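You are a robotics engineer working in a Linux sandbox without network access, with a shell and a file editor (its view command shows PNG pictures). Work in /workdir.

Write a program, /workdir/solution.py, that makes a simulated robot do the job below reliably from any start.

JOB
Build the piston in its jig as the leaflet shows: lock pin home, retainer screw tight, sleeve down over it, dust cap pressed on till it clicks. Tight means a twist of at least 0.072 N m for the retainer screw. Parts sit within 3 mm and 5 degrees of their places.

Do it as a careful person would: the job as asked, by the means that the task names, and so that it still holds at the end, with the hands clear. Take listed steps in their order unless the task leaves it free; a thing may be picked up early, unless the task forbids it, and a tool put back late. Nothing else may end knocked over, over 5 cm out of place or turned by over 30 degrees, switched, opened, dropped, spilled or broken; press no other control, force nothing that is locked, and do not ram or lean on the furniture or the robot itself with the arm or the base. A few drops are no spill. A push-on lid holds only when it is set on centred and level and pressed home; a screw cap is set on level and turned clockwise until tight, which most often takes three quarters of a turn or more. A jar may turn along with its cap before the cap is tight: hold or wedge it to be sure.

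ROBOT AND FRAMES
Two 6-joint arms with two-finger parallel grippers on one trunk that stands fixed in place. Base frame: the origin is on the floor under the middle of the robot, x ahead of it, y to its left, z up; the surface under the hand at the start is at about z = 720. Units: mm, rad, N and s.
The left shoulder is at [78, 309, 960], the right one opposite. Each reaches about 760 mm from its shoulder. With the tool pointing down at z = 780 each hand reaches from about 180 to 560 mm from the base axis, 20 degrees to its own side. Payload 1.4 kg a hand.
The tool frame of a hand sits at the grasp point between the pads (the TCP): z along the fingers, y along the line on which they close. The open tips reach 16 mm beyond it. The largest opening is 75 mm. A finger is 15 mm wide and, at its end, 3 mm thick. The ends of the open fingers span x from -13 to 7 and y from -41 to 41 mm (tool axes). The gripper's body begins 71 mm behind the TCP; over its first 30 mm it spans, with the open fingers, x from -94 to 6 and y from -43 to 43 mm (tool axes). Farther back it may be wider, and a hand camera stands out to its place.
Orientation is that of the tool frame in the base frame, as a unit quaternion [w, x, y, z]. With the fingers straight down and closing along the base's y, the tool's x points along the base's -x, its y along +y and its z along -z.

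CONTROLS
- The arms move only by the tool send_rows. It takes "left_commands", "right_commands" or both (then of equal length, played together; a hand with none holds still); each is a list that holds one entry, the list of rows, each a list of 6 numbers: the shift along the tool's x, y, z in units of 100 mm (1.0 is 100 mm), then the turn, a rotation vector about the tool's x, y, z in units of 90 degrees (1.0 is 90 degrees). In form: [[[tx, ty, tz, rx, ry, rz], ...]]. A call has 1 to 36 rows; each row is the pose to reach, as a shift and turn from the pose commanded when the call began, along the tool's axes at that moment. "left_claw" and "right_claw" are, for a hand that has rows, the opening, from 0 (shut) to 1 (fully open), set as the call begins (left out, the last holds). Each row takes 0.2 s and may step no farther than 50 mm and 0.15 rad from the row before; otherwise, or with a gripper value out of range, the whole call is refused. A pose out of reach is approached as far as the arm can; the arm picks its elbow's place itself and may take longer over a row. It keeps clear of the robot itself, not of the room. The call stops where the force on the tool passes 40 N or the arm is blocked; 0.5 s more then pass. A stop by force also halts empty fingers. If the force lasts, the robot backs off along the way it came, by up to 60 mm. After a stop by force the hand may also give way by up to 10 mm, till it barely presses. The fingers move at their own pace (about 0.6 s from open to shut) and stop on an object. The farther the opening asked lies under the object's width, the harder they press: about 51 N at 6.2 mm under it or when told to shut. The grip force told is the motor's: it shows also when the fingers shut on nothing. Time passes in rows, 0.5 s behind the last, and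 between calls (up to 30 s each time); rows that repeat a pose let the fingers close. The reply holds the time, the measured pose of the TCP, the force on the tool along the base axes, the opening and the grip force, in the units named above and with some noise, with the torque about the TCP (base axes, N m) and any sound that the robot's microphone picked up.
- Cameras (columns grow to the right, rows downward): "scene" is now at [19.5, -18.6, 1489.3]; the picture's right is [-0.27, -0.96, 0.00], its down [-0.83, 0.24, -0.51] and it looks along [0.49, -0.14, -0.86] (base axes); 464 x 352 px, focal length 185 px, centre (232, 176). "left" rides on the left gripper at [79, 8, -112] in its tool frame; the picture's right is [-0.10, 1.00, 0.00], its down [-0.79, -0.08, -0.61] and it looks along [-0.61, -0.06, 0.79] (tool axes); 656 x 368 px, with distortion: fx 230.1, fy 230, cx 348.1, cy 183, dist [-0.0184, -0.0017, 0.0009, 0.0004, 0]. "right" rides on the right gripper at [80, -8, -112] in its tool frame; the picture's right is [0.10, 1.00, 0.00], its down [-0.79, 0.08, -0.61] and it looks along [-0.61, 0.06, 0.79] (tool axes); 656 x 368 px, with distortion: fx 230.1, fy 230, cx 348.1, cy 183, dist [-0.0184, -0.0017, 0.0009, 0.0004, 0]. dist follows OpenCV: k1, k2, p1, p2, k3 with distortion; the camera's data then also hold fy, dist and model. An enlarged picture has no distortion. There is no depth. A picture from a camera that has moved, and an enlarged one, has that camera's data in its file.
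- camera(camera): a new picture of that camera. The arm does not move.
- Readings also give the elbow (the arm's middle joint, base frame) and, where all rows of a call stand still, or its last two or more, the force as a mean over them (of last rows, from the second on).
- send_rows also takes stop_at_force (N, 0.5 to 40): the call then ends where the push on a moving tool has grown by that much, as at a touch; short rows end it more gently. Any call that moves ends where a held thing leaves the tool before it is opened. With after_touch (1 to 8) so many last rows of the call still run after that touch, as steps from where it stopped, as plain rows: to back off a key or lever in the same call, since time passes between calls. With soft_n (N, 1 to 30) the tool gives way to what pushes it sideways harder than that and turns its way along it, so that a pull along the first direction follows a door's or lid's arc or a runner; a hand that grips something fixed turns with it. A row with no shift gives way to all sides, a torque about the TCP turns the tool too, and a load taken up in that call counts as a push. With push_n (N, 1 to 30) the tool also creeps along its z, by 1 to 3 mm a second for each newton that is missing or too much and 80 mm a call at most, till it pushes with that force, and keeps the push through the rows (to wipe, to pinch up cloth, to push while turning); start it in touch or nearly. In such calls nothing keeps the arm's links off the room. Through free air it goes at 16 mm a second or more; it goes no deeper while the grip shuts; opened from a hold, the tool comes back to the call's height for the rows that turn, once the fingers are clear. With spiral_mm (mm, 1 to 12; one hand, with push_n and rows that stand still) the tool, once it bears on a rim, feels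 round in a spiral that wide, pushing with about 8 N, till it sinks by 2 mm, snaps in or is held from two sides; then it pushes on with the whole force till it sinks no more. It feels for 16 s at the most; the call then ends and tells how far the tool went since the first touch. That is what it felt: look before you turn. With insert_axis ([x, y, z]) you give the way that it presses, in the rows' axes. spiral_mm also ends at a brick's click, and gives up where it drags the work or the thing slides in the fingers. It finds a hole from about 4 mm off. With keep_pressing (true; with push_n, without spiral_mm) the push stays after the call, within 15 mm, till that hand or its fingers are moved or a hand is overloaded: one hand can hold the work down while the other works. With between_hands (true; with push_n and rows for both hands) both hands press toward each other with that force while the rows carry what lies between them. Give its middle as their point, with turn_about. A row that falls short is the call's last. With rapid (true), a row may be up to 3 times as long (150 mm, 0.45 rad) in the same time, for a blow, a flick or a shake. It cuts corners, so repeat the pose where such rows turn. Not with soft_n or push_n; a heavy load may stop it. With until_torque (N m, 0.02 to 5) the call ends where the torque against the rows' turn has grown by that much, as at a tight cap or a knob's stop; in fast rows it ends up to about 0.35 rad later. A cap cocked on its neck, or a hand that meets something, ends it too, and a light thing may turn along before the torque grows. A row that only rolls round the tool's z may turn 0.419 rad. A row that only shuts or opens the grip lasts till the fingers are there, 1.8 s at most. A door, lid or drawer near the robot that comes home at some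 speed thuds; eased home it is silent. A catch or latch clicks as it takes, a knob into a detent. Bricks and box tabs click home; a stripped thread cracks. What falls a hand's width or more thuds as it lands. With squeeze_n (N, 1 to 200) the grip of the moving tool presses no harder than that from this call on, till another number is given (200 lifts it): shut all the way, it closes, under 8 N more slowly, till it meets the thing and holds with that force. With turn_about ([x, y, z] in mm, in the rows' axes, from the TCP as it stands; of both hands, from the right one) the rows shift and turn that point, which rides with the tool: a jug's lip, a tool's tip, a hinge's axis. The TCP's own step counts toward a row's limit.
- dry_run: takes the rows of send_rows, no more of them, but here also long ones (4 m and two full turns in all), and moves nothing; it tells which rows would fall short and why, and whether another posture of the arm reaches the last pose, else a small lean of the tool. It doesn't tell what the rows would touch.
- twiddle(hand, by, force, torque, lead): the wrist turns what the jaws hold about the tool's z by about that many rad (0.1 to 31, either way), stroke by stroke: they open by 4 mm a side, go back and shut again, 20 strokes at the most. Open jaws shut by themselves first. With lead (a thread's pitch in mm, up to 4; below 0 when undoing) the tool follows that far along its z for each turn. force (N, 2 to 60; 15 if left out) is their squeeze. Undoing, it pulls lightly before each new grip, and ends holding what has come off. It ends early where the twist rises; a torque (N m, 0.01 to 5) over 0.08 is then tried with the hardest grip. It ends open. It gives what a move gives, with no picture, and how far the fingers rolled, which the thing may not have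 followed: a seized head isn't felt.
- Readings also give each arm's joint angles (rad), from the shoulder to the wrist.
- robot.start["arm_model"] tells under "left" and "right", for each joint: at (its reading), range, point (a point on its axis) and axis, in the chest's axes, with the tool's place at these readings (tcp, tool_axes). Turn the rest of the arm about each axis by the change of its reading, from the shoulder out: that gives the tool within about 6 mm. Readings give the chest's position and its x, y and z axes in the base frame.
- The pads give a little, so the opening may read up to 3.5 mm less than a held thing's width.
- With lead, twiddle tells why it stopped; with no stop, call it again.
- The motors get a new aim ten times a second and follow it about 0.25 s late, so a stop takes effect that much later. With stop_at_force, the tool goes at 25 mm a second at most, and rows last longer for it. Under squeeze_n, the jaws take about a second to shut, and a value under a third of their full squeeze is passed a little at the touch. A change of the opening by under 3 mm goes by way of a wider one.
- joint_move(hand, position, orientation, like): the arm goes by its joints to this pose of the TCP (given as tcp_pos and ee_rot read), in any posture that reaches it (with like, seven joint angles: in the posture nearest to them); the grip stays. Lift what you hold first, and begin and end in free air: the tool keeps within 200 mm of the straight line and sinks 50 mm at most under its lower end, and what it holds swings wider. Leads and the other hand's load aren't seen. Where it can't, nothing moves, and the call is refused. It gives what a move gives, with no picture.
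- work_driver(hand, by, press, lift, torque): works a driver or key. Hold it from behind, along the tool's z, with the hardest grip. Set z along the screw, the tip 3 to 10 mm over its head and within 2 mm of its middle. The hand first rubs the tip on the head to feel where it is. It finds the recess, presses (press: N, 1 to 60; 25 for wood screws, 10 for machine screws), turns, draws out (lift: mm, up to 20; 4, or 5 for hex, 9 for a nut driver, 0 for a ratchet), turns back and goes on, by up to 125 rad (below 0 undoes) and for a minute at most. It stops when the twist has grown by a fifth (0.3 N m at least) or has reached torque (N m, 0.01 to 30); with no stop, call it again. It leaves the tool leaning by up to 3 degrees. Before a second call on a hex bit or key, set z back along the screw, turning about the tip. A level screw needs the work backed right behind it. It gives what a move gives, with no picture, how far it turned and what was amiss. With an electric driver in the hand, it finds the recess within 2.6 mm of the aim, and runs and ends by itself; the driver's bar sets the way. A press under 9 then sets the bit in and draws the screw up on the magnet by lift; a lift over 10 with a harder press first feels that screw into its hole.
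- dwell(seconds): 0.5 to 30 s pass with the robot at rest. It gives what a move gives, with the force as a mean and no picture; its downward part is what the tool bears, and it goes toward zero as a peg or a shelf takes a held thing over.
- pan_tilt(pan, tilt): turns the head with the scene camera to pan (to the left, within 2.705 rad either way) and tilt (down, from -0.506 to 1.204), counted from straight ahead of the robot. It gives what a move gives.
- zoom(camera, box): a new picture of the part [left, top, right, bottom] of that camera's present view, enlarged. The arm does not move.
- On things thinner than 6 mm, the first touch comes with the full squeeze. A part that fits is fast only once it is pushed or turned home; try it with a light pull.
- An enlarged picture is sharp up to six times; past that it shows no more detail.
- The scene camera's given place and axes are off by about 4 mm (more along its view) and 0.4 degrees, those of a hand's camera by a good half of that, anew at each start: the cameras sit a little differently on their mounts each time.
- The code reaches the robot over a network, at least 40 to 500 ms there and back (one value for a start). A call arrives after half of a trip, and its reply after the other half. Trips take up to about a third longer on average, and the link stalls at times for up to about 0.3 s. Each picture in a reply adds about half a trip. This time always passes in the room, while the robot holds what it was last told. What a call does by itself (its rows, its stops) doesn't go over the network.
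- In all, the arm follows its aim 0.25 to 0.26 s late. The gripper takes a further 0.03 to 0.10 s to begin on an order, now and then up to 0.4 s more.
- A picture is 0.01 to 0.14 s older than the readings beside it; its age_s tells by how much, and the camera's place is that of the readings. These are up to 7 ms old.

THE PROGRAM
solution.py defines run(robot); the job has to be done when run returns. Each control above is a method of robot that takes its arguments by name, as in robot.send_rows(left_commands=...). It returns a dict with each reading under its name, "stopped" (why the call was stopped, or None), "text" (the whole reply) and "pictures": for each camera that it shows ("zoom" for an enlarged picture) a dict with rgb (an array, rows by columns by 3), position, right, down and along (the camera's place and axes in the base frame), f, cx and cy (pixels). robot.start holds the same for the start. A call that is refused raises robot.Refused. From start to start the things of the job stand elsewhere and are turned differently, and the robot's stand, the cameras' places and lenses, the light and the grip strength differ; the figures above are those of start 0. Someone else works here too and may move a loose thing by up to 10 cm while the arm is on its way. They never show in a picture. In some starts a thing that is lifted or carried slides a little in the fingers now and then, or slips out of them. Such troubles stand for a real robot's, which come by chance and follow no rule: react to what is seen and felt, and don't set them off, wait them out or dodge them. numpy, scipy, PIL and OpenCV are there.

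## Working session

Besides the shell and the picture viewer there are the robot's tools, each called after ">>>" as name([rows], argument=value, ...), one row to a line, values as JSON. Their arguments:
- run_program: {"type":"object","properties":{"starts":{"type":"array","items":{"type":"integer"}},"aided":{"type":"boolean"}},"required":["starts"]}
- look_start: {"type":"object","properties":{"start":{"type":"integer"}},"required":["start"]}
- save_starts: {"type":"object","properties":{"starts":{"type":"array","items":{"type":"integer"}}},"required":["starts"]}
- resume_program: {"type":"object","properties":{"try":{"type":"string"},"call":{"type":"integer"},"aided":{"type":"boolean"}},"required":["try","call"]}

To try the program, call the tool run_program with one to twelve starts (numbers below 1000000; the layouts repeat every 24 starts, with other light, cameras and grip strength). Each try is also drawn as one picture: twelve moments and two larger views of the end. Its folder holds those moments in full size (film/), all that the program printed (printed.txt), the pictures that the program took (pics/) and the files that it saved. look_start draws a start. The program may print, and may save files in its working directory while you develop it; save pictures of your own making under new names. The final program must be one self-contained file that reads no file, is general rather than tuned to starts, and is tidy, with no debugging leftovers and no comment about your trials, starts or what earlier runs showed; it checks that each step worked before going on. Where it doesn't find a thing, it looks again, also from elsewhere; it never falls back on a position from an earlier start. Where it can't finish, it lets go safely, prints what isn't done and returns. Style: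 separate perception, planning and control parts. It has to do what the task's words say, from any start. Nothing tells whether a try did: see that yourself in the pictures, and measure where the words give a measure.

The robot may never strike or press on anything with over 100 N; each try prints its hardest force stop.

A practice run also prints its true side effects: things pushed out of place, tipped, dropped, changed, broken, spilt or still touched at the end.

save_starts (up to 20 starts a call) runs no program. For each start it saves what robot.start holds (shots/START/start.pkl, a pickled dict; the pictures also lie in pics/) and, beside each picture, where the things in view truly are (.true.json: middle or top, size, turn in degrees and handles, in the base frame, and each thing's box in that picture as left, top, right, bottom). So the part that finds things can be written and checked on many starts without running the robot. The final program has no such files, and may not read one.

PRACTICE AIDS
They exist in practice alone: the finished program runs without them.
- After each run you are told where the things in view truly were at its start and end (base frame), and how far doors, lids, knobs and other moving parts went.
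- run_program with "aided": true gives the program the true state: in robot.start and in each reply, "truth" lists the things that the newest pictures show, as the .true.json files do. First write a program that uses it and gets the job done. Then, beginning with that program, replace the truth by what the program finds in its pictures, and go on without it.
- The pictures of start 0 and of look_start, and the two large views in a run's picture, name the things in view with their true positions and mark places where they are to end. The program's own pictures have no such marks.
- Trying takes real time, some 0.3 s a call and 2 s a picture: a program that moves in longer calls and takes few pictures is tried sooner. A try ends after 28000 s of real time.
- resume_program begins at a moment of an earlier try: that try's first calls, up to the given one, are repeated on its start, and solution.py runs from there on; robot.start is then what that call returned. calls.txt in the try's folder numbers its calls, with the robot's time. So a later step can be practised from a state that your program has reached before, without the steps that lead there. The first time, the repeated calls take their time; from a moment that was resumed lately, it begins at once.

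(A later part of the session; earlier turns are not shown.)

```bash
cd /workdir; cat src/00_head.py src/30_vision.py src/31_find.py
```

```text
"""Builds the sleeved piston in its jig, in the order of the leaflet.

The file has five parts: geometry, models, perception, planning and control; the job itself comes last.
Lengths are in mm and angles in rad. The world frame is the base frame, set true on the jig.
"""
import contextlib
import functools
import itertools

import cv2
import numpy as np
from numpy.lib.stride_tricks import sliding_window_view
from scipy.sparse.csgraph import dijkstra
from scipy.spatial import ConvexHull
from scipy.spatial.transform import Rotation


class Trouble(Exception):
    """A step did not work and may be tried again."""


class NoWay(Trouble):
    """No free way leads to a posture."""


class Stopped(Trouble):
    """The robot has cut a move short."""
# ======================================================================================================
# Perception
# ======================================================================================================

# colour: typical RGB, spread of the hue, spread of the brightness (both on a log scale)
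COLOURS = {
    "mat": ((51, 83, 63), 0.09, 0.8),
    "orange": ((135, 72, 40), 0.2, 0.6),
    "blue": ((52, 60, 78), 0.12, 0.7),
    "red": ((145, 25, 30), 0.3, 0.7),
    "brown": ((72, 48, 30), 0.15, 0.6),
    "yellow": ((165, 125, 12), 0.3, 0.7),
    "white": ((165, 163, 160), 0.1, 0.3),
    "grey": ((120, 121, 121), 0.1, 0.45),
    "dark": ((44, 46, 46), 0.1, 0.5),
}
WAYS = 12
CHANNEL = {name: WAYS + i for i, name in enumerate([*COLOURS, "metal"])}


def log_colour(rgb):
    level = np.log(np.asarray(rgb, np.float32) + 25)
    brightness = level.mean(-1, keepdims=True)
    return brightness, level - brightness


def likeness(rgb, colour):
    """How much each pixel looks like that colour, from 0 to 1."""
    if colour == "metal":
        return 1 - likeness(rgb, "mat") - np.minimum(likeness(rgb, "red"), 1 - likeness(rgb, "mat"))
    typical, hue_spread, spread = COLOURS[colour]
    (brightness, hue), (level, shade) = log_colour(rgb), log_colour(typical)
    return np.exp(-0.5 * (((hue - shade) ** 2).sum(-1) / hue_spread ** 2 + ((brightness - level)[..., 0] / spread) ** 2))


class View:
    """An undistorted picture and the pose of its camera (x right, y down, z ahead).

    screens are the things that may stand in the way, and dull marks the pixels that are of no interest to a search.
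    """

    def __init__(self, rgb, focal, centre, pose):
        self.rgb, self.focal, self.centre, self.pose = rgb, focal, np.array(centre) - 0.5, pose
        self.size = np.array(rgb.shape[1::-1])
        brightness, hue = log_colour(cv2.GaussianBlur(rgb.astype(np.float32), (0, 0), 0.9))
        self.image = np.ascontiguousarray(brightness + 2 * hue)
        self.screens, self.dull = [], np.zeros(rgb.shape[:2], np.uint8)
        self.maps = {}

    @property
    def eye(self):
        return self.pose[:3, 3]

    def pixels(self, local):
        return self.centre + self.focal * local[..., :2] / np.maximum(local[..., 2:], 1)

    def project(self, points):
        return self.pixels((points - self.eye) @ self.pose[:3, :3])

    def inside(self, uv, border=2):
        return ((uv > border) & (uv < self.size - 1 - border)).all(-1)

    def depth(self, points):
        return (points - self.eye) @ self.pose[:3, 2]

    def ray(self, uv):
        flat = (np.asarray(uv, float) - self.centre) / self.focal
        return unit(flat @ self.pose[:3, :2].T + self.pose[:3, 2])

    def at_height(self, uv, z):
        ray = self.ray(uv)
        return self.eye + ray * (z - self.eye[2]) / np.minimum(ray[..., 2:], -0.02)

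    def around(self, point, radius):
        """The part of the picture that shows a ball; None if it is out of sight."""
        uv, half = self.project(point), radius * self.focal / max(self.depth(point), radius)
        low, high = np.maximum(uv - half, 0).astype(int), np.minimum(uv + half, self.size).astype(int)
        if self.depth(point) < 30 or (high - low).min() < 16:
            return None
        window = np.s_[low[1]:high[1], low[0]:high[0]]
        part = View(self.rgb[window], self.focal, self.centre + 0.5 - low, self.pose)
        part.dull = self.dull[window]
        part.screens = [(shape, T) for shape, T in self.screens if part.silhouette([(shape, T)], 4).any()]
        return part

    def screened(self, points, but=None):
        hidden = np.zeros(len(points), bool)
        for shape, T in self.screens:
            if shape is not but:
                back = inv(T)
                hidden |= shape.hides(place(back, self.eye), place(back, points))
        return hidden

    def silhouette(self, things, scale=1):
        mask = np.zeros(np.round(self.size[::-1] / scale).astype(int), np.uint8)
        for shape, T in things:
            for hull in shape.hulls:
                corners = place(T, hull.corners)
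                if self.depth(corners).min() > 5:
                    outline = np.clip(self.project(corners) / scale, -9999, 9999).round().astype(np.int32)
                    cv2.fillConvexPoly(mask, cv2.convexHull(outline), 1)
        return mask

    def outline(self, shape, T):
        """The edge points of a shape that face the camera: point, pixel, normal, weight, and whether in sight."""
        M = inv(self.pose) @ T
        eye = inv(M)[:3, 3]
        rows = shape.edges(eye)
        local = place(M, rows[:, :3])
        uv = self.pixels(local)
        run = self.pixels(local + 0.1 * rows[:, 3:6] @ M[:3, :3].T) - uv
        keep = (rows[:, 6] > 0) & (local[:, 2] > 20) & (norm(run, axis=1) * local[:, 2] / self.focal > 0.02)
        keep &= ~shape.hides(eye, rows[:, :3])
        points, uv = rows[keep, :3], uv[keep]
        in_sight = self.inside(uv) & ~self.screened(place(T, points), shape)
        return points, uv, unit(run[keep, ::-1]) * [-1, 1], rows[keep, 6], in_sight

    def spots(self, shape, T):
        """The pixels and colours of the coloured surfaces that are in sight."""
        points = place(T, shape.spots)
        uv = self.project(points)
        keep = ~shape.hides(place(inv(T), self.eye), shape.spots) & self.inside(uv) & ~self.screened(points, shape)
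        return uv[keep], np.array(shape.spot_colours, str)[keep]

    def ribs(self, shape, T):
        """How clearly a thread, given by its radius and six heights a turn, shows in its place: 0 to about 0.4."""
        radius, heights = shape.thread
        eye = place(inv(T), self.eye)
        lines = ring(radius, 0, 5, bearing(eye) + np.array([-1, 1]))
        points = (lines[:, None] + np.outer(heights, Z)).reshape(-1, 3)
        uv = self.project(place(T, points))
        in_sight = self.inside(uv) & ~self.screened(place(T, points), shape) & ~shape.hides(eye, points)
        level = cv2.remap(self.image, np.float32(uv).reshape(5, -1, 2), None, cv2.INTER_LINEAR).mean(2)
        taper = np.hanning(21) / 10
        level, in_sight = (sliding_window_view(a.reshape(5, -1), 21, 1) for a in (level, in_sight))
        level = level - level @ taper[:, None]
        share = 2 * abs(level @ (taper * np.exp(1j * np.pi * np.arange(21) / 3))) ** 2 / (level ** 2 @ taper + 5e-5)
        return np.mean((share - 0.1) * in_sight[..., 4:-4].all(2))

    def seek(self, uv, normals, reach):
        """For each pixel: how far along its normal the likeliest edge lies, and how strong it is."""
        steps = np.arange(-np.ceil(reach) - 2, np.ceil(reach) + 2.1, 0.5)
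        profile = 0
        for aside in (-1.5, 0, 1.5):
            at = (uv + aside * normals[:, ::-1] * [1, -1])[:, None] + steps[:, None] * normals[:, None]
            profile += cv2.remap(self.image, at.astype(np.float32), None, cv2.INTER_LINEAR, None, cv2.BORDER_REPLICATE)
        slope = norm(profile[:, 2:] - profile[:, :-2], axis=2) / 3
        before, middle, after, steps = slope[:, :-2], slope[:, 1:-1], slope[:, 2:], steps[2:-2]
        merit = np.sqrt(np.minimum(middle, 0.25)) * np.exp(-(steps / reach) ** 2) * (middle >= after) * (middle > before)
        best = np.arange(len(uv)), merit.argmax(1)
        a, b, c = before[best], middle[best], after[best]
        between_steps = np.clip(0.5 * (a - c) / np.minimum(a - 2 * b + c, -1e-9), -0.5, 0.5)
        return steps[best[1]] + 0.5 * between_steps, b * (merit[best] > 0)

    def evidence(self, scale):
        """Coarse maps, one for edges of each direction and one for each colour."""
        if scale not in self.maps:
            size = tuple(np.round(self.size / scale).astype(int))
            image, rgb, dull = (cv2.resize(a, size, interpolation=cv2.INTER_AREA) for a in (self.image, self.rgb, self.dull))
            gx, gy = cv2.Sobel(image, -1, 1, 0) / 8, cv2.Sobel(image, -1, 0, 1) / 8
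            xx, yy, xy = (gx * gx).sum(2), (gy * gy).sum(2), (gx * gy).sum(2)
            maps = []
            for a in np.arange(WAYS) * np.pi / WAYS:
                across = np.maximum(np.cos(a) ** 2 * xx + np.sin(a) ** 2 * yy + np.sin(2 * a) * xy, 0)
                clean = np.maximum(np.sqrt(across) - np.sqrt(np.maximum(xx + yy - across, 0)), 0)
                maps.append(cv2.dilate(np.float32(clean / (clean + 0.04)), np.ones((2, 2), np.uint8)))
            self.maps[scale] = np.float32((maps + [likeness(rgb, colour) for colour in CHANNEL]) * (1 - 0.8 * dull))
        return self.maps[scale]


def grown(mask, pixels):
    return cv2.dilate(np.uint8(mask), np.ones((2 * pixels + 1,) * 2))


def slide(view, shape, poses, reach, level=False):
    """Slides each pose across the picture by up to reach mm to where it matches best; the best come first.

    With level, a pose keeps its height.
    """
    middle = shape.skin.mean(0)
    density = view.focal / max(np.median(view.depth(place(poses, middle))), 30)
    scale = int(np.clip(round(density * shape.gap * 0.8), 1, 8))
    span = int(np.ceil(min(reach * density / scale, 60)))
    pad = 2 * span + 1
    maps = np.pad(view.evidence(scale), ((0, 0), (pad, pad), (pad, pad)), constant_values=0.15)
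    windows = sliding_window_view(maps, (pad, pad), (1, 2))
    found = []
    for T in poses:
        _, uv, normals, weights, in_sight = view.outline(shape, T)
        spots, colours = view.spots(shape, T)
        if in_sight.sum() < 10:
            continue
        unseen = weights[~in_sight].sum() / weights.sum()
        some = np.flatnonzero(in_sight)[::1 + in_sight.sum() // 160]
        channels = np.r_[np.round(bearing(normals[some]) * WAYS / np.pi) % WAYS, [CHANNEL[c] for c in colours]]
        shares = np.r_[weights[some] / weights[some].sum(), np.full(len(spots), 0.35 / max(len(spots), 1))]
        cells = np.round((np.vstack([uv[some], spots]) + 0.5) / scale).astype(int) + span + 1
        scores = np.tensordot(shares.astype(np.float32), windows[channels.astype(int), cells[:, 1], cells[:, 0]], 1)
        centre = place(T, middle)
        pixel = view.project(centre) + (np.array(np.unravel_index(scores.argmax(), scores.shape)[::-1]) - span) * scale
        goal = view.at_height(pixel, centre[2]) if level else view.eye + view.ray(pixel) * norm(centre - view.eye)
        found.append((scores.max() * (1 - 0.4 * unseen), shift(goal - centre) @ T))
    return [T for _, T in sorted(found, key=lambda item: -item[0])]


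def belief(T, shifts, turns, middle=(0, 0, 0), axes=HERE):
    """What is known of a pose, as the information on its twist, from its spreads along and about the given axes."""
    to_axes = adjoint(frame(axes[:3, :3].T @ T[:3, :3]) @ shift(-np.asarray(middle)))
    return to_axes.T @ np.diag(np.r_[shifts * np.ones(3), turns * np.ones(3)] ** -2.0) @ to_axes


NEAR, WIDE = (8, 6, 4, 3, 2.5, 2), (14, 11, 8, 6, 4, 3, 2.5, 2)


class Fit:
    """A shape drawn onto the edges of one or more views: its pose, how well it matches, and how sure that is."""

    def __init__(self, views, shape, T, prior, reaches=NEAR, anchor=None):
        self.anchor = T if anchor is None else anchor
        self.information = np.zeros((6, 6))
        for reach in reaches:
            matches = [m for m in (self.match(view, shape, T, reach) for view in views) if m]
            for _ in range(2):
                terms = [self.normal_equations(T, reach, *m) for m in matches]
                self.information = sum((t[0] for t in terms), np.zeros((6, 6)))
                pull = sum(t[1] for t in terms) - prior @ untwist(inv(self.anchor) @ T)
                T = T @ twist(np.linalg.solve(self.information + prior, pull))
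        self.pose = T
        verdicts = np.array([self.judge(view, shape, T) for view in views])
        (self.edges, self.colour, self.seen, self.extent), self.worst = verdicts.mean(0), verdicts[:, 0].min()
        self.ribs = np.mean([view.ribs(shape, T) for view in views]) if shape.thread else 0.0
        self.score = self.edges * (0.4 + 0.6 * self.colour) * (0.6 + 0.4 * self.seen) + 0.5 * self.ribs

    @staticmethod
    def match(view, shape, T, reach):
        points, uv, normals, weights, ok = view.outline(shape, T)
        if ok.sum() >= 5:
            offsets, strength = view.seek(uv[ok], normals[ok], reach)
            weights = weights[ok] * strength / (strength + 0.04)
            return view, points[ok], uv[ok] + offsets[:, None] * normals[ok], normals[ok], weights

    @staticmethod
    def normal_equations(T, reach, view, points, pixels, normals, weights):
        M = inv(view.pose) @ T
        local = place(M, points)
        miss = ((pixels - view.pixels(local)) * normals).sum(1)
        lever = np.c_[normals, -(normals * local[:, :2]).sum(1) / local[:, 2]] * view.focal / local[:, 2:] @ M[:3, :3]
        J = np.c_[lever, np.cross(points, lever)]
        weights = 0.25 * weights / (1 + (miss / (0.35 * reach)) ** 2) ** 2
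        return J.T @ (J * weights[:, None]), J.T @ (weights * miss)

    @staticmethod
    def judge(view, shape, T):
        """The shares of edges that are there, of colours that are right, and of the outline that is in sight.

        Last comes the length (mm) of the edges found, less a part of those missed; edges that show as one count once.
        """
        _, uv, normals, weights, ok = view.outline(shape, T)
        if ok.sum() < 10:
            return 0, 0, 0, 0
        uv, normals, density = uv[ok], normals[ok], view.focal / max(view.depth(T[:3, 3]), 30)
        offsets, strength = view.seek(uv, normals, 2.5)
        found = strength / (strength + 0.02) * np.exp(-0.5 * (offsets / np.clip(0.2 * density, 0.7, 1.5)) ** 2)
        apart = uv[:, None] - uv
        crowd = np.exp(-((apart * normals[:, None]).sum(2) / 2.5) ** 2 - np.pi * (apart ** 2).sum(2) / (2 * shape.gap * density) ** 2)
        extent = 2 * shape.gap * np.sum((found - 0.3 * np.minimum(weights[ok], 1)) / crowd.sum(1))
        spots, colours = view.spots(shape, T)
        rgb = view.rgb[tuple(spots.round().astype(int).T[::-1])]
        right = [np.minimum(1, 2 * likeness(rgb[colours == c], c)).sum() for c in set(colours)]
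        return np.average(found, weights=weights[ok]), (sum(right) + 0.5) / (len(spots) + 1), weights[ok].sum() / weights.sum(), extent


def best_fit(fits):
    return max(fits, key=lambda fit: fit.score, default=None)


def merits(fits):
    """For rival fits of one thing: a pose that hides most of its edges must not win by that."""
    scores, extents = np.array([(fit.score, fit.extent) for fit in fits]).T
    return scores + 0.2 * extents / max(extents.max(), 1)
AREA = np.array([[190, -560], [770, 450]])


def differences(a, b):
    """Where two pictures from the same place differ by more than a soft shadow."""
    change = np.subtract(*(np.log(cv2.GaussianBlur(np.float32(view.rgb), (0, 0), 0.8) + 6) for view in (a, b)))
    shadow = np.clip(cv2.GaussianBlur(change.mean(2), (0, 0), 4), -0.6, 0.6)
    return cv2.morphologyEx(np.uint8(norm(change - shadow[..., None], axis=2) > 0.2), cv2.MORPH_OPEN, np.ones((3, 3)))


def coloured_spots(view, kind, colour):
    """Spots on the table where a colour shows on an area that may be the thing, the richest first."""
    mask = likeness(cv2.GaussianBlur(view.rgb, (0, 0), 0.7), colour) > (0.75 if colour == "metal" else 0.5)
    mask = cv2.morphologyEx(mask & (1 - view.dull), cv2.MORPH_OPEN, np.ones((2, 2)))
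    if colour == "metal":
        _, labels, sizes, centres = cv2.connectedComponentsWithStats(mask)
        across = np.maximum(sizes[:, 2], sizes[:, 3]) * view.depth(view.at_height(centres, TABLE)) / view.focal
        mask &= (across < 4 * kind.radius)[labels]
    height = TABLE + place(kind.rests[0], kind.middle)[2]
    points = view.at_height(np.argwhere(mask)[:, ::-1], height)
    points = points[((points[:, :2] > AREA[0]) & (points[:, :2] < AREA[1])).all(1)]
    areas = (view.depth(points) / view.focal) ** 2
    spots = []
    while len(points) and len(spots) < 12:
        cells = np.unique(points[:, :2] // kind.radius, axis=0, return_inverse=True)[1]
        spot = points[cells == np.bincount(cells, areas).argmax()].mean(0)
        for _ in range(3):
            near = norm(points - spot, axis=1) < 1.1 * kind.radius
            spot = points[near].mean(0)
        if areas[near].sum() > 0.08 * kind.radius ** 2:
            spots.append(spot)
        points, areas = points[~near], areas[~near]
    return spots


def settle_on(view, kind, poses, reach, height=1.5):
    """The best fit of a thing that lies near one of the poses, or None."""
    middle = place(poses[0], kind.middle)
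    view = view.around(middle, kind.radius + reach + 10)
    if view is None:
        return None

    def fit_near(T, reaches, x=0, y=0):
        lean = 0.12 if kind.turns and abs(T[2, 2]) < 0.99 else 0.012
        prior = belief(T, np.array([8, 8, height]), np.array([lean, lean, 0.15]), kind.middle)
        return Fit([view], kind.shape, shift([x, y, 0]) @ T, prior, reaches, T)

    close = view.focal > 3 * view.depth(middle)
    best = best_fit(fit_near(T, WIDE if close else NEAR) for T in slide(view, kind.shape, poses, reach, True)[:4])
    if best and close:
        # From close by, a fit may have caught on a neighbouring edge.
        best = best_fit([best, *(fit_near(best.anchor, NEAR, x, y) for x, y in itertools.product((-2, 0, 2), repeat=2))])
    return best


def tumbled(view, kind, middle, reach):
    """Fits of a thing that may lie any way round near a point, as after a fall against another thing."""
    view = view.around(middle, kind.radius + reach + 10)
    if view is None:
        return []
    n, roll = grid(np.arange(110), np.arange(0, 180, 30 if kind.turns else 180) * DEG)
    poses = spin(Z, 2.4 * n) @ spin(Y, np.arccos(1 - (n + 0.5) / 55)) @ spin(Z, roll) @ shift(-kind.middle)
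    poses = shift(view.at_height(view.project(middle), (TABLE + 2 - kind.lowest(poses))[:, None])) @ poses
    fits = []
    for T in slide(view, kind.shape, poses, reach, True)[:16]:
        for turns in (0.2, 0.1):
            fit = Fit([view], kind.shape, T, belief(T, 8, turns, kind.middle), WIDE)
            T = fit.pose
        fits.append(fit)
    return fits


def stands_free(view, shape, T):
    """The share of a thing's surroundings in the picture that is bare mat or a known thing."""
    own = view.silhouette([(shape, T)])
    around = grown(own, 7) > grown(own, 3)
    known = grown(view.silhouette(view.screens), 3)[around]
    return np.mean((likeness(view.rgb[around], "mat") > 0.3) | (known > 0)) if around.any() else 0


def accounts_for(view, kind, T, middle):
    """Of all that is neither mat nor a known thing around a place in the picture, the share that a thing there covers."""
    near = np.zeros(view.rgb.shape[:2], np.uint8)
    cv2.circle(near, view.project(middle).round().astype(int), int(1.2 * kind.radius * view.focal / view.depth(middle)), 1, -1)
    own = view.silhouette([(kind.shape, T)])
    known = grown(view.silhouette([thing for thing in view.screens if thing[0] is not kind.shape]), 4)
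    known[(own > 0) & (likeness(view.rgb, "white") + likeness(view.rgb, "orange") < 0.3)] = 0
    strange = (likeness(view.rgb, "mat") < 0.1) & (near > known)
    return grown(own, 2)[strange].sum() / (strange.sum() + 50)


def find(view, kind, rests, colours, enough=np.inf):
    """The places in a view where a thing may lie in one of the rests, as fits, the likeliest first."""
    fits, spots = [], []
    for spot in [spot for colour in colours for spot in coloured_spots(view, kind, colour)]:
        if any(norm(spot - other) < 5 for other in spots) or any(fit.score > enough for fit in fits):
            continue
        spots.append(spot)
        for rest in rests:
            fit = settle_on(view, kind, kind.lying(rest, spot, kind.headings(rest)), max(8, 0.7 * kind.radius))
            if fit:
                fit.score *= min(1, 0.1 + 1.2 * stands_free(view, kind.shape, fit.pose))
                fits.append(fit)
    distinct = []
    for fit in sorted(fits, key=lambda f: -f.score):
        if all(norm(place(fit.pose, kind.middle) - place(f.pose, kind.middle)) > 8 + 0.5 * kind.radius for f in distinct):
            distinct.append(fit)
    return distinct


def find_leaflet(view):
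    """The leaflet as a block that leans on its lower edge, and its pose; None if it is not in the picture."""
    brightness, hue = log_colour(view.rgb)
    paper = np.uint8((brightness[..., 0] > np.log(115)) & (norm(hue, axis=2) < 0.2))
    table = np.zeros_like(paper)
    corners = np.array([[x, y, TABLE] for x, y in ((550, -560), (850, -560), (850, 520), (550, 520))])
    cv2.fillConvexPoly(table, view.project(corners).round().astype(np.int32), 1)
    paper = cv2.morphologyEx(paper & table, cv2.MORPH_CLOSE, np.ones((5, 5)))
    for outline in sorted(cv2.findContours(paper, cv2.RETR_EXTERNAL, cv2.CHAIN_APPROX_NONE)[0], key=cv2.contourArea)[:-5:-1]:
        corners = view.at_height(cv2.approxPolyDP(cv2.convexHull(outline), 4, True)[:, 0], TABLE)
        for a, b in sorted(zip(corners, np.roll(corners, 1, 0)), key=lambda side: side[0][0] + side[1][0]):
            if abs(a[1] - b[1]) > max(220, 2 * abs(a[0] - b[0])):
                half = norm(a - b) / 2 + 10
                shape = Shape(30)
                shape.block([-6, -half, -5], [40, half, 300])
                heading = bearing(np.cross((a - b) * np.sign(a[1] - b[1]), Z))
                return shape, shift((a + b) / 2) @ spin(Z, heading) @ spin(Y, 0.1)
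    return None
```

```bash
cd /workdir; cat src/32_eyes.py src/50_arm.py
```

```text
class Eyes:
    """Takes the pictures and turns them into views of the bench."""

    def __init__(self, robot, bench, arms):
        self.robot, self.bench, self.arms = robot, bench, arms
        self.head, self.first_view, self.first_poses = None, None, {}
        self.refuted, self.last_seen = [], {}

    def screens(self):
        """All that can stand in a camera's way."""
        hands = [(hand_shape(round(arm.width)), arm.tool) for arm in self.arms]
        loads = [(self.bench.shapes[arm.load], arm.tool @ arm.grip) for arm in self.arms if arm.load]
        return self.bench.things() + hands + loads

    def zoom(self, camera, box):
        return self.robot.zoom(camera=camera, box=[int(round(b)) for b in box])["pictures"]["zoom"]

    def face_bench(self, pan):
        self.robot.pan_tilt(pan=pan, tilt=1.0)
        picture = self.robot.camera(camera="scene")["pictures"]["scene"]
        self.head = View(picture["rgb"], picture["f"], (picture["cx"], picture["cy"]), camera_pose(picture))

    def overview(self, columns=3):
        """The bench as the head sees it, put together from enlarged pictures."""
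        uv = self.head.project(np.array([[x, y, TABLE] for x in AREA[:, 0] for y in AREA[:, 1]]))
        top, bottom = self.head.project(np.array([[700, 0, TABLE + 170], [AREA[0, 0], 0, TABLE]]))[:, 1]
        width = int(np.ceil(0.88 * np.ptp(uv[:, 0]) / columns / 29)) * 29
        height = width * 22 // 29
        rows = int(np.ceil((bottom - top) / height - 0.25))
        left, top = int(uv[:, 0].mean() - columns * width / 2), int(min(top, (top + bottom - rows * height) / 2 + 4))
        tiles = [[self.zoom("scene", [u, v, u + width, v + height]) for u in left + width * np.arange(columns)]
                 for v in top + height * np.arange(rows)]
        first = tiles[0][0]
        rgb = np.vstack([np.hstack([tile["rgb"] for tile in row]) for row in tiles])
        return View(rgb, first["f"], (first["cx"], first["cy"]), self.head.pose)

    def survey(self):
        """Looks for all things with the head's camera."""
        view, bench = self.overview(), self.bench
        leaflet = find_leaflet(view)
        bench.poses.clear()
        if leaflet:
            bench.add("leaflet", *leaflet)
        for name in KINDS:
            self.pick_out(view, name)
        bench.turn_board()
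        self.first_view, self.first_poses = view, dict(bench.poses)

    def survey_again(self):
        """Looks whether the loose things are still in their places, and finds those that are not; gives the view."""
        view, bench = self.overview(), self.bench
        for name in [name for name in ("board", *PARTS) if name in bench.poses and name not in bench.mounted]:
            kind, T, view.screens = KINDS[name], bench.poses[name], self.screens()
            view.dull[:] = 0
            fit = settle_on(view, kind, T[None], 6, height=3)
            if fit and fit.seen > 0.7 and fit.score < kind.least + 0.08:
                del bench.poses[name]
                self.pick_out(view, name)
                bench.poses.setdefault(name, T)
        bench.turn_board()
        return view

    def mark_known(self, view, name):
        """Marks what is known to be something else than the thing; a part may lie on the board."""
        view.screens = self.screens()
        beneath = self.bench.shapes["board"] if name in PARTS else None
        view.dull = grown(view.silhouette([thing for thing in view.screens if thing[0] is not beneath]), 2)

    def mark_unchanged(self, view, name):
        """Marks what an overview has in common with the first one, or what has moved but is known."""
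        shapes, poses, view.screens = self.bench.shapes, self.bench.poses, self.screens()
        changed = differences(view, self.first_view)
        if name in self.first_poses:
            changed |= view.silhouette([(shapes[name], self.first_poses[name])])
        parts = view.silhouette([(shapes[other], poses[other]) for other in PARTS if other in poses])
        view.dull = 1 - grown(changed, 2) | grown(parts, 2)

    def pick_out(self, view, name):
        """Looks in a view for a thing that lies as it is laid out."""
        kind = KINDS[name]
        self.mark_known(view, name)
        fits = find(view, kind, kind.rests, [kind.colour], 0.58 if kind.radius > 20 else 1)
        if fits and fits[0].score > kind.least:
            self.bench.poses[name] = fits[0].pose

    def likely_poses(self, view, name):
        """Where in a view a lost part may lie, the likeliest first; where a closer look has shown none comes last."""
        kind, ranked = KINDS[name], []
        for fit in find(view, kind, kind.fallen, dict.fromkeys([kind.colour, "metal"])):
            middle = place(fit.pose, kind.middle)
            refuted = any(other == name and norm(middle - point) < 15 for other, point in self.refuted)
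            score = fit.score * (1 - 0.7 * view.dull[view.silhouette([(kind.shape, fit.pose)]) > 0].mean())
            if score > 0.5 * kind.least:
                ranked.append((score + 0.1 * (norm(middle - self.last_seen.get(name, 0)) < 130) - 0.25 * refuted, fit.pose))
        return [T for _, T in sorted(ranked, key=lambda item: -item[0])]

    def forget(self, name, refuted=False):
        """Notes that a thing has to be looked for; refuted says that it is not where it was believed to be."""
        if name in self.bench.poses:
            if refuted:
                self.refuted.append((name, self.bench.middle(name)))
            else:
                self.last_seen[name] = self.bench.middle(name)
            del self.bench.poses[name]

    def look(self, arm, centre, radius):
        """An enlarged view of a ball from a hand's camera."""
        pose, lens = arm.camera, arm.lens
        local = place(inv(pose), centre)
        if local[2] < 0.3 * norm(local):
            raise Trouble(f"the {arm.side} camera does not face what it should see")
        middle = np.array([lens["cx"], lens["cy"]]) + lens["f"] * local[:2] / local[2]
        half = lens["size"] * np.clip(lens["f"] * radius * norm(local) / local[2] ** 2 / lens["size"][1], 1 / 12, 0.5)
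        middle = np.clip(middle, half, lens["size"] - half)
        picture = self.zoom(arm.side, np.r_[middle - half, middle + half])
        arm.read_camera(picture)
        view = View(picture["rgb"], picture["f"], (picture["cx"], picture["cy"]), arm.camera)
        view.screens = self.screens()
        return view

    def fit_mount(self, arm):
        """Finds where the camera sits on the hand from its picture of the open fingers."""
        fingers, mount = hand_shape(round(arm.width)), arm.model.mount
        view = self.look(arm, place(arm.tool, [0, 0, 4]), 36)
        view.pose, view.screens = mount, []
        fits = [Fit([view], fingers, T, belief(T, 2, 0.004, mount[:3, 3])) for T in slide(view, fingers, HERE[None], 7)]
        if fits and fits[0].edges > 0.3:
            arm.model.mount = inv(fits[0].pose) @ mount
        return bool(fits) and fits[0].edges > 0.3

    def sight_jig(self, arm, reach):
        """Teaches the arm's model with one picture of the jig, which may show up to reach mm off its place."""
        shape, jig = self.bench.shapes["jig"], self.bench.poses["jig"]
        view = self.look(arm, place(jig, 35 * Z), 72 + reach)
        turned = shift(jig[:3, 3]) @ spin(view.pose[:3, 2], np.array([0, -1, 1]) * reach * 0.1 * DEG) @ frame(jig[:3, :3])
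        fits = [Fit([view], shape, T, belief(T, 15, 0.1), WIDE)
                for T in slide(view, shape, turned, reach)[:2]]
        fit = best_fit(fits)
        if fit is None or fit.edges < 0.42:
            return False
        arm.model.learn(arm.posture, jig @ inv(fit.pose) @ view.pose, jig, fit.information)
        return True

    def register(self, arm, view):
        """Sets a view, and the arm that took it, true on the jig."""
        shape, jig = self.bench.shapes["jig"], self.bench.poses["jig"]
        turn = adjoint(frame(jig[:3, :3].T))
        prior = np.linalg.inv(turn @ arm.model.doubt(arm.posture, jig[:3, 3], 3) @ turn.T)
        fits = [Fit([view], shape, jig, prior)]
        if fits[0].edges < 0.55:
            fits += [Fit([view], shape, T, prior, anchor=jig) for T in slide(view, shape, jig[None], 14)]
        fit = max(fits, key=lambda f: f.edges)
        if fit.edges < 0.35:
            raise Trouble(f"the {arm.side} camera does not make out the jig")
        view.pose = jig @ inv(fit.pose) @ view.pose
        arm.model.set_true(arm.posture, view.pose @ inv(arm.model.mount))
        view.screens = self.screens()
        return fit

    def examine(self, arm, name, fallen=False):
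        """Finds a loose thing anew in a hand's picture, near where it is believed to lie; a fallen one may lie any way."""
        kind, T, middle = KINDS[name], self.bench.poses[name], self.bench.middle(name)
        reach, height = 25 if fallen else 12, min(4, kind.radius / 8)
        arm.model.trim = np.zeros(6)
        view = self.look(arm, middle, kind.radius + reach)
        turns = np.arange(-21, 22, 3) * DEG if len(kind.headings(T)) > 1 else np.zeros(1)
        fits = [] if fallen else [settle_on(view, kind, swung(T, middle, turns), reach, height)]
        if fallen or len(turns) > 1 and not (fits[0] and fits[0].score > 0.55):
            fits += [settle_on(view, kind, kind.lying(rest, middle, kind.headings(rest)), reach, height)
                     for rest in (kind.fallen if fallen else kind.rests)]
        fits = [fit for fit in fits if fit and fit.score > 0.28]
        if fallen:
            best = self.likeliest_fall(view, name, fits, tumbled(view, kind, middle, reach))
        else:
            best = max(fits, key=lambda fit: fit.score + 0.04 * (fit is fits[0]), default=None)
        if best:
            self.take_in(arm, name, best)
        return best

    def likeliest_fall(self, view, name, laid, tilted):
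        """Of the fits to a fallen thing, the one that explains the most of the picture and is borne by something."""
        kind, best, most = KINDS[name], None, 0
        longest = max([kind.radius] + [fit.extent for fit in laid + tilted])
        for fit in laid + tilted:
            share = accounts_for(view, kind, fit.pose, self.bench.middle(name))
            height, apart = self.bench.gaps(name, fit.pose)
            afloat = height if height < 5 else min(height, apart)
            merit = 0.6 * fit.score + 0.4 * fit.extent / longest + 0.5 * share - 0.035 * np.clip(abs(afloat) - 4, 0, 8)
            if fit in tilted:
                merit -= 0.05 if apart < 6 else 0.2
                fit.anchor = shift(-afloat * Z) @ fit.pose
            if merit > most and fit.score > 0.28 and fit.extent / kind.radius + 3 * share > 3.5:
                best, most = fit, merit
        return best

    def refine(self, arm, name):
        """A last look at a loose thing from close by; it counts only if it nearly bears out what is believed."""
        kind, T, middle = KINDS[name], self.bench.poses[name], self.bench.middle(name)
        view = self.look(arm, middle, kind.radius + 5)
        prior = belief(T, 1.5, 0.015, kind.middle)
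        starts = [T, *slide(view, kind.shape, T[None], 4, True)]
        fit = best_fit(Fit([view], kind.shape, start, prior, WIDE, T) for start in starts)
        if fit.score > 0.28 and fit.seen > 0.4 and norm(place(fit.pose, kind.middle) - middle) < 5:
            self.take_in(arm, name, fit)
        return fit

    def take_in(self, arm, name, fit):
        """Notes where a hand has seen a thing. Its height is known, so a small error in that is the arm's."""
        middle = KINDS[name].middle
        sunk = shift(np.clip(place(fit.anchor, middle) - place(fit.pose, middle), -4, 4) * Z)
        arm.model.set_true(arm.posture, sunk @ arm.tool)
        self.bench.poses[name] = sunk @ fit.pose

    def fit_load(self, arm, views, shifts, turns):
        """Fits what a hand holds. It may have slid or turned between the pads, and a screw may lean toward one of them."""
        kind, T = KINDS[arm.load], arm.tool @ arm.grip
        shape, pinch = kind.shape, place(inv(arm.grip), 9 * Z)
        views = [view.around(place(T, kind.middle), 1.5 * kind.radius + 12) or view for view in views]
        views = [view for view in views if view.outline(shape, T)[4].sum() >= 12] or views[:1]

        def best(some, starts, bonus):
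            """The fit from the first start is kept unless another is better by the bonus; one view tells little of depth."""
            depth = np.array([np.inf, np.inf, 0.5 if len(some) == 1 else np.inf])
            fits = [Fit(some, shape, start, belief(start, shifts, turns, pinch, arm.tool)
                        + belief(start, depth, np.inf, pinch, some[0].pose), WIDE) for start in starts]
            changes = np.array([(angle_between(fit.pose[:3, 2], T[:3, 2]), norm(place(fit.pose - T, pinch))) for fit in fits])
            return fits[np.argmax(merits(fits) - changes @ [0.25, 0.008] + bonus * (np.arange(len(fits)) == 0))]

        def turned(view, pose, axis):
            """The likeliest poses in a view of those turned about an axis of the tool between the pads."""
            pivot = arm.tool @ shift(9 * Z)
            return slide(view, shape, pivot @ spin(axis, np.arange(-36, 37, 3) * DEG) @ inv(pivot) @ pose, 6)

        fit = best(views, [T], 0)
        if len(views) > 1 and fit.worst > 0.45 and (not shape.thread or fit.ribs > 0.1):
            return fit
        start = T
        for axis in [X, Y] if shape.thread else [Y]:
            fit = best(views[:1], [start, *turned(views[0], start, axis)[:4]], 0.03 * len(views))
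            start = fit.pose
        if len(views) > 1:
            depths = np.outer([0, -2, 2, -4, 4, -6, 6], unit(start[:3, 3] - views[0].eye))
            fit = best(views, [T, *shift(depths) @ start, *turned(views[1], T, Y)[:2]], 0.05)
        return fit

    def check_grip(self, arm):
        """Measures how a part sits in the hand, unless another thing stands before it."""
        kind, T = KINDS[arm.load], arm.tool @ arm.grip
        view = self.look(arm, place(T, kind.middle), kind.radius + 6)
        view.screens, screens = self.bench.things(), view.screens
        if view.screened(place(T, kind.shape.skin)).mean() < 0.2:
            view.screens = screens
            fit = self.fit_load(arm, [view], np.array([2.5, 0.7, 2.5]), np.array([0.04, 0.08, 0.04]))
            if fit.edges > 0.3:
                arm.grip = inv(arm.tool) @ fit.pose

    def set_true(self, arm, toward=None):
        """Sets an arm true on a picture of the jig, which reaches out toward a point; gives whether that worked."""
        jig = place(self.bench.poses["jig"], 35 * Z)
        toward = jig if toward is None else toward
        try:
            self.register(arm, self.look(arm, (jig + toward) / 2, 60 + norm(jig - toward) / 2))
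        except Trouble:
            return False
        return True

    def views_of(self, arms, point, radius):
        """Views of a ball near the jig from the hands that can be set true on the jig."""
< truncated lines 269-323 >
...], place(T, part.tip + unit(kind.middle - part.tip) * 0.5 * size), size + 16)
        self.follow_stack(part.on, views)
        fit = self.fit_load(arm, views, 1.5, 0.04)
        if fit.edges < 0.3:
            raise Trouble(f"the {part.name} is not to be seen in the hand")
        arm.grip = inv(arm.tool) @ fit.pose
# ======================================================================================================
# Control
# ======================================================================================================

OPEN = 75.0


def camera_pose(picture):
    axes = np.transpose([picture[key] for key in ("right", "down", "along")])
    return frame(Rotation.from_matrix(axes).as_matrix(), picture["position"])


class Arm:
    """An arm and its gripper. It keeps track of what was commanded, and allows for the joints' friction and droop."""

    BAND = np.array([0.22, 1.3, 0.7, 0.75, 0.65, 0.7]) * DEG
    RUN_UP = np.array([0.55, 0.7, 0.7, 1.0, 1.0, 1.0]) * DEG
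    JITTER = np.array([0.07, 0.13, 0.13, 0.17, 0.17, 0.08]) * DEG
    SHAKE = np.array([0, 0, 0, 1.6, 1.6, 2.0]) * DEG
    STIFFNESS = np.array([80, 80, 80, 5, 5, 5]) * 1e3

    def __init__(self, robot, side):
        start = robot.start
        self.robot, self.side = robot, side
        chest = frame(np.transpose(start["chest axes"]), start["chest position"])
        self.kinematics = Kinematics(start["arm_model"][side], chest)
        self.lens = {key: start["pictures"][side][key] for key in ("f", "cx", "cy")}
        self.lens["size"] = np.array(start["pictures"][side]["rgb"].shape[1::-1])
        self.droop, self.band, self.play = np.zeros(6), self.BAND.copy(), np.zeros(6)
        self.aim = None
        self.load, self.grip = None, None
        self.clicked = False
        self.reserved = []
        self.other = None
        self.given_mount = inv(self.read(start)) @ camera_pose(start["pictures"][side])
        self.model = ArmModel(self.kinematics, self.given_mount)

    def read(self, reply):
        """Takes in the readings of a reply; gives the tool's pose as read."""
        w, *xyz = reply[self.side + "_ee_rot"]
        T = frame(Rotation.from_quat([*xyz, w]).as_matrix(), reply[self.side + "_tcp_pos"])
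        self.q = self.kinematics.nearest(self.kinematics.from_readings(reply[self.side + "_joint angles"]), T)
        self.width = reply[self.side + "_gripper_width"]
        self.force = np.array(reply[self.side + "_force"])
        self.moment = np.array(reply[self.side + "_moment"])
        self.clicked |= any(sound in str(reply.get("heard")) for sound in ("snap", "click"))
        return T

    def read_camera(self, picture):
        """The camera's place in a picture shows whether the arm has crept since the last readings."""
        self.q = self.kinematics.nearest(self.q, camera_pose(picture) @ inv(self.given_mount))

    @property
    def is_empty(self):
        return self.width < 2

    @property
    def posture(self):
        """The joints' angles behind the play of their gears."""
        return self.q - self.play

    @property
    def tool(self):
        return self.model.tool(self.posture)

    @property
    def camera(self):
        return self.tool @ self.model.mount

    def reach_for(self, T):
        q = self.model.solve(T)
        if (self.kinematics.slack(q) < -0.02).any():
            raise Trouble(f"the {self.side} arm cannot reach there")
        return q

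    def jump(self, q):
        """Goes to a posture by the robot's own joint move, which also makes the command known again."""
        T = self.kinematics.pose(q + self.droop)
        x, y, z, w = Rotation.from_matrix(T[:3, :3]).as_quat()
        before = self.q
        self.read(self.robot.joint_move(hand=self.side, position=T[:3, 3].tolist(), orientation=[w, x, y, z],
                                        like=self.kinematics.to_readings(q + self.droop)))
        self.aim = q + self.droop
        self.play = np.clip(self.play + self.q - before, -self.model.SLACK, self.model.SLACK)

    def send(self, aims, opening=None, **options):
        """Commands the postures, one a row. Raises Trouble if the robot stops the call or the load is lost."""
        rows = [self.aim]
        for aim in aims:
            step = untwist(inv(self.kinematics.pose(rows[-1])) @ self.kinematics.pose(aim))
            rows += list(np.linspace(rows[-1], aim, int(max(norm(step[:3]) / 46, norm(step[3:]) / 0.135)) + 2)[1:])
        if opening is not None:
            options[self.side + "_claw"] = float(np.clip(opening / OPEN, 0, 1))
        for chunk in np.array_split(np.array(rows[1:]), (len(rows) + 34) // 36):
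            steps = untwist(inv(self.kinematics.pose(self.aim)) @ self.kinematics.pose(chunk))
            commands = [(steps / np.repeat([100, np.pi / 2], 3)).tolist()]
            reply = self.robot.send_rows(**{self.side + "_commands": commands}, **options)
            q = self.q
            for self.aim in chunk:
                moved = np.clip(q, self.aim - self.droop - self.band, self.aim - self.droop + self.band)
                q, self.play = moved, np.clip(self.play + moved - q, -self.model.SLACK, self.model.SLACK)
            self.read(reply)
            cut_short = reply["stopped"] or "out of reach" in reply["text"] and "out of reach"
            if cut_short:
                self.start_afresh(reply)
            if self.load and self.is_empty:
                raise Trouble(f"the {self.load} slipped out of the fingers")
            if cut_short:
                raise Stopped(f"the {self.side} arm was stopped: {cut_short}")

    def start_afresh(self, reply):
        """After a stop the robot has changed the commands of both arms; this makes them known again."""
        self.other.read(reply)
        for arm, q in ((self, self.q), (self.other, self.other.q)):
            arm.aim = q
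            with contextlib.suppress(self.robot.Refused):
                arm.jump(q)

    def aim_for(self, q, ways):
        """The command under which joints that come along these ways end at q; a way of 0 leaves a joint stuck."""
        return q + self.droop + ways * (self.band + self.model.SLACK) + (ways == 0) * self.play

    def strain(self, q, point, force):
        """By how much the joints give way when a point of the tool presses with that force."""
        return force @ self.kinematics.jacobian(q, point)[:3] / self.STIFFNESS

    def note_lag(self, goal, ways):
        """Learns droop and friction from where joints that came along these ways through free air have stopped."""
        lag = (goal - self.posture) * (ways != 0)
        lag *= np.where(abs(lag) > 2.5 * self.JITTER, 0.8, 0.45)
        band = np.clip(self.band + 0.4 * ways * lag, 0.5 * self.BAND, 1.8 * self.BAND)
        self.droop, self.band = self.droop + lag - ways * (band - self.band), band
        strain = self.aim - self.q
        self.droop = np.clip(np.clip(self.droop, strain - 1.5 * self.band, strain + 1.5 * self.band), -2.5 * DEG, 2.5 * DEG)
        if abs(strain).max() > 5 * DEG:
            self.droop = np.zeros(6)
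            raise Trouble(f"something holds the {self.side} arm up")

    def follow(self, postures, speed=200.0, free=True, press=np.zeros(3), **options):
        """Moves through the postures at about that speed (mm/s), easing in and out; gives the joints' last ways.

        free says that it touches nothing; press is a force that the fingertips keep up on the way.
        """
        path = np.vstack([self.posture, postures])
        legs = np.diff(path, axis=0)
        lengths = norm(legs * LEVERS, axis=1) + 1e-6
        along = np.r_[0, np.cumsum(lengths)]
        t = np.linspace(0, 1, int(along[-1] / (0.2 * speed) * 1.25) + 4)[1:]
        stations = along[-1] * (t - 0.1 * np.sin(2 * np.pi * t))
        leg = np.minimum(np.searchsorted(along, stations) - 1, len(legs) - 1)
        rows = path[leg] + legs[leg] * ((stations - along[leg]) / lengths[leg])[:, None]
        ways = np.sign(legs) * (abs(legs) * len(legs) > 0.6 * self.JITTER + 0.1 * DEG)
        strain = np.array([self.strain(q, 14 * Z, press) for q in rows]) if press.any() else 0
        self.send(self.aim_for(rows, ways[leg]) + strain, **options)
        if free:
            self.note_lag(path[-1], (abs(legs[-1]) * len(legs) > self.RUN_UP) * ways[-1])
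        return ways[-1]

    def line(self, T, speed=60.0, free=True, **options):
        """Moves the tool straight to a pose."""
        start = self.tool
        poses = between(start, T, int(norm(T[:3, 3] - start[:3, 3]) / 15) + 1)[1:]
        self.follow(self.reach_for(poses), speed, free, **options)

    def nudge(self, steps, ways):
        """Sets single joints anew: each backs off and creeps along its way to its goal, while the others stick."""
        ways = ways * (steps != 0)
        goal = self.posture + steps
        back = ways * np.maximum(self.RUN_UP + 2 * self.model.SLACK, ways * steps)
        aims = [self.aim_for(goal - back, -ways)] * 2 + list(self.aim_for(np.linspace(goal - back, goal, 7), ways))
        self.send(aims)
        self.note_lag(goal, ways)

    def lead_joint(self, point, way):
        """The joint that alone carries a point of the tool most nearly along a way, and its turn for each mm of it."""
        J = self.kinematics.jacobian(self.posture, point)[:3]
        lead = np.argmax(abs(way @ unit(J.T).T) * (norm(J, axis=0) > 120) + [0, 0.05, 0, 0, 0, 0])
        return lead, 1 / (way @ J[:, lead])

    def miss(self, T, point, way, gap, tolerance):
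        """How far the tool is from standing a gap before the pose T on the lead joint's arc, and each joint's effect.

        Both count in units of the tolerance, which is a distance and an angle.
        """
        lead, rate = self.lead_joint(point, way)
        now = self.model.tool(self.posture + np.eye(6)[lead] * rate * gap)
        J = self.kinematics.jacobian(self.posture, point)
        miss = np.r_[place(T, point) - place(now, point), rotation_vector(T[:3, :3] @ now[:3, :3].T)]
        weights = np.diag(1 / np.repeat(tolerance, 3))
        weights[:3, :3] -= np.outer(unit(J[:3, lead]), unit(J[:3, lead])) * (1 / tolerance[0] - 0.3)
        return weights @ miss, weights @ J

    def line_up(self, T, point, way, gap, tolerance, content=1.0, tries=10):
        """Sets the tool so that one joint alone can carry it into the pose T. Gives whether it had to move."""
        for attempt in range(tries):
            miss, J = self.miss(T, point, way, gap, tolerance)
            if max(norm(miss[:3]), norm(miss[3:])) < (1 + 0.06 * attempt if attempt else content):
                return attempt > 0
            if norm(miss[:3]) * tolerance[0] > 5 or norm(miss[3:]) * tolerance[1] > 2 * DEG:
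                lead, rate = self.lead_joint(point, way)
                self.line(self.model.tool(self.reach_for(T) - np.eye(6)[lead] * rate * gap))
            else:
                along = way @ unit(self.kinematics.jacobian(self.posture, point)[:3].T).T
                self.nudge(best_steps(J, miss, self.JITTER), np.where(abs(along) > 0.25, np.sign(along), 1))
        return True

    def advance(self, T, point, way, beyond=0.0, free=False):
        """Turns the lead joint alone, until a point of the tool is as far along the way as T has it, or beyond."""
        lead, rate = self.lead_joint(point, way)
        steps = np.eye(6)[lead] * rate * (self.behind(T, point, way) + beyond)
        goal = self.posture + steps
        self.send(self.aim_for(np.linspace(self.posture, goal, 7), np.sign(steps)))
        if free:
            self.note_lag(goal, np.sign(steps))

    def lean(self, T, point, force, shake=False, rows=5):
        """Goes for the pose T and, where a point of the tool is held up, presses there with that force and no other."""
        goal = self.reach_for(T)
        strain = self.strain(self.posture, point, force)
        ways = np.clip((goal - self.posture + strain) / (0.25 * DEG), -1, 1)
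        aim = self.aim_for(goal, ways) + strain
        phases = np.arange(8)[:, None] * np.pi / 2 + [0, 0, 0, 0, 1.6, 0.8]
        self.send([*np.linspace(self.aim, aim, rows + 1)[1:], *(aim + self.SHAKE * np.sin(phases))[:8 * shake], aim])

    def feed(self, T, point, way, limit, stride=9.0, enough=1.0, until_click=False):
        """Works a point of the tool along a way to the pose T. Where it sticks, it is pressed and urged onto the axis."""
        least, level, aside = self.behind(T, point, way), 0, np.zeros(3)
        forces = [0, 1.2, 2, 2, *np.geomspace(3, limit, 2 + round(limit / 5)), limit]
        for _ in range(45):
            if least < enough or level == len(forces) or until_click and self.clicked:
                break
            force = min(forces[level], limit)
            try:
                self.lean(shift(-way * max(least - (4 if level else stride), -1)) @ T, point, force * way + aside, level > 1)
            except Stopped:
                break
            off = place(T, point) - place(self.tool, point)
            gain = least - way @ off
            if gain > 1.5 or way @ off < enough:
                least, level, aside = way @ off, max(level - (gain > 7), 0), 0.3 * aside
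            else:
                level += 1
                aside = aside + 0.3 * (off - way * (way @ off)) * (level > 1)
                aside *= min(1, 0.8 * max(force, 1) / max(norm(aside), 1e-6))

    def twist_felt(self, point, ways):
        """The tool's twist about the upright through a point (N m): the mean of the reading and of what the joints' strain shows."""
        J = self.kinematics.jacobian(self.posture, point)[[0, 1, 2, 5]] / self.STIFFNESS / self.JITTER
        strain = (self.aim - self.q - self.droop - ways * self.band) / self.JITTER
        read = np.cross(self.tool[:3, :3] @ point, self.force)[2] - 1000 * self.moment[2]
        return (np.linalg.lstsq(J.T, strain, rcond=None)[0][3] + read) / 2000

    def behind(self, T, point, way):
        return way @ (place(T, point) - place(self.tool, point))

    def relax(self, **options):
        """Takes the strain out of the joints where they stand."""
        self.send(np.linspace(self.aim, self.q + self.droop, 4)[1:], **options)

    def set_jaws(self, opening, **options):
        self.send([self.q + self.droop] * 7, opening, **options)

    def open_wide(self):
        if self.width < OPEN - 1:
            self.set_jaws(OPEN)


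def best_steps(J, miss, jitter):
    """The turns of at most four joints that are expected to leave the least of a miss."""
    best, least = None, np.inf
    for count in (1, 2, 3, 4):
        for chosen in map(list, itertools.combinations(range(6), count)):
            steps = np.zeros(6)
            steps[chosen] = np.linalg.lstsq(J[:, chosen], miss, rcond=None)[0]
            left = np.sum((miss - J @ steps) ** 2) + np.sum((J * jitter)[:, chosen] ** 2)
            if left < least:
                best, least = steps, left
    return best
```

```bash
cd /workdir; cat src/60_cell.py
```

```text
class Cell:
    """The robot at its bench: what it knows, and the moves that all steps share."""

    def __init__(self, robot):
        self.bench = Bench()
        self.arms = [Arm(robot, side) for side in ("left", "right")]
        self.arms[0].other, self.arms[1].other = self.arms[::-1]
        self.eyes = Eyes(robot, self.bench, self.arms)
        self.planner = Planner(self.bench, self.arms)
        self.grasps = GraspPlanner(self.planner)

    def parking(self, arm):
        return arm.kinematics.solve(shift([250, np.copysign(450, arm.kinematics.base[1]), 990]) @ DOWN)

    def go(self, arm, q, speed=220.0):
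        if norm((q - arm.posture) * LEVERS) > 3:
            arm.follow(self.planner.route(arm, q), speed)

    def park(self, arm):
        if norm((self.parking(arm) - arm.posture) * LEVERS) > 40:
            self.go(arm, self.parking(arm), 260)

    def park_both(self):
        for arm in sorted(self.arms, key=lambda arm: -arm.tool[2, 3]):
            self.park(arm)

    def watch(self, arm, target, but):
        """Brings a hand to where it sees the target; gives a list with that hand, or an empty one."""
        for _ in range(2):
            q = self.planner.lookout(arm, target, but)
            with contextlib.suppress(NoWay):
                if q is not None:
                    self.go(arm, q)
                    return [arm]
        return []

    def wake(self):
        """Finds the things, and learns where the hands truly are."""
        for arm in self.arms:
            arm.jump(self.parking(arm))
            arm.open_wide()
            self.eyes.fit_mount(arm)
        for pan in (0.0, -0.15, 0.15):
            self.eyes.face_bench(pan)
            self.eyes.survey()
            if all(name in self.bench.poses for name in ("jig", "driver")):
                break
        if "jig" not in self.bench.poses:
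            raise Trouble("the jig is not to be found")
        jig = self.bench.poses["jig"]
        self.bench.poses["jig"] = shift([*jig[:2, 3], TABLE]) @ spin(Z, bearing(jig[:3, 0]))
        for arm in self.arms:
            self.calibrate(arm)
            self.park(arm)

    def calibrate(self, arm, count=8):
        """Shows the jig to a hand's camera from postures that differ as much as they can."""
        target = place(self.bench.poses["jig"], 45 * Z)
        sights = arm.model.sights
        for _ in range(3 * count):
            if len(sights) >= count:
                return
            first = len(sights) < 2
            q, eyes = self.planner.viewpoints(arm, target, (250, 330) if first else (190, 280), 58 if first else 40, but=["jig"])
            way = unit(eyes - target)
            q = q[(way[:, 2] > 0.35) & (way[:, 2] < 0.9) & (way[:, 0] < 0.3)]
            apart = norm((q[:, None] - ([s[0] for s in sights] or [arm.posture])) * [1.5, 1, 1, 1, 1, 0.6], axis=2).min(1)
            order = np.argsort(-apart if sights else apart)
            with contextlib.suppress(Trouble):
                if len(order):
                    arm.follow(self.planner.route(arm, q[self.planner.random.choice(order[:4])], 55 if first else 30), 260)
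                    self.eyes.sight_jig(arm, (45, 28, 20, 14)[min(len(sights), 3)])
        raise Trouble(f"the {arm.side} camera does not make out the jig")

    def overlook(self, target, distances, slope, but=()):
        """Brings a hand over a spot on the table; gives that hand, if one can get there."""
        arm, q = self.planner.overlook(target, distances, slope, but)
        with contextlib.suppress(NoWay):
            if arm:
                self.park(arm.other)
                arm.open_wide()
                self.go(arm, q)
                return arm
        return None

    def search(self, name):
        """Looks for a loose part with the head's camera, then with the hands', first where the head cannot see."""
        bench, eyes = self.bench, self.eyes
        self.park_both()
        view = eyes.survey_again()
        eyes.mark_unchanged(view, name)
        if self.follow_up(name, eyes.likely_poses(view, name)[:4]):
            return
        x, y = grid(*(np.arange(low, high, 20.0) for low, high in AREA.T))
        spots = np.c_[x, y, np.full(len(x), TABLE + 8)]
        near = norm(spots[:, None] - spots[::3], axis=2) < 90
        chance = np.where(view.screened(spots), 10.0, 1.0) * (np.min([p.distance(spots + 5 * Z) for p in bench.prisms()], 0) > 0)
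        chance *= 1 + 19 * (norm(spots - eyes.last_seen.get(name, 0), axis=1) < 160)
        for _ in range(9):
            around = near[:, (chance @ near).argmax()]
            target = np.average(spots[around], 0, chance[around] + 1e-9)
            chance[around] *= 0.5
            arm = self.overlook(target, (220, 330), 90 * DEG)
            if arm:
                view = eyes.look(arm, target, 130)
                chance[view.inside(view.project(spots), 30) & ~view.screened(spots) & (norm(spots - target, axis=1) < 150)] *= 0.05
                eyes.mark_known(view, name)
                if self.follow_up(name, eyes.likely_poses(view, name)[:1]):
                    return
        raise Trouble(f"the {name} is not to be found")

    def follow_up(self, name, poses):
        """Takes a close look at each place where a part may lie; gives whether it was found."""
        for T in poses:
            self.bench.poses[name] = T
            arm = self.overlook(self.bench.middle(name), (170, 240), 62 * DEG, [name])
            if arm and self.eyes.examine(arm, name, fallen=True):
                return True
            self.eyes.forget(name, refuted=True)
        return False
```

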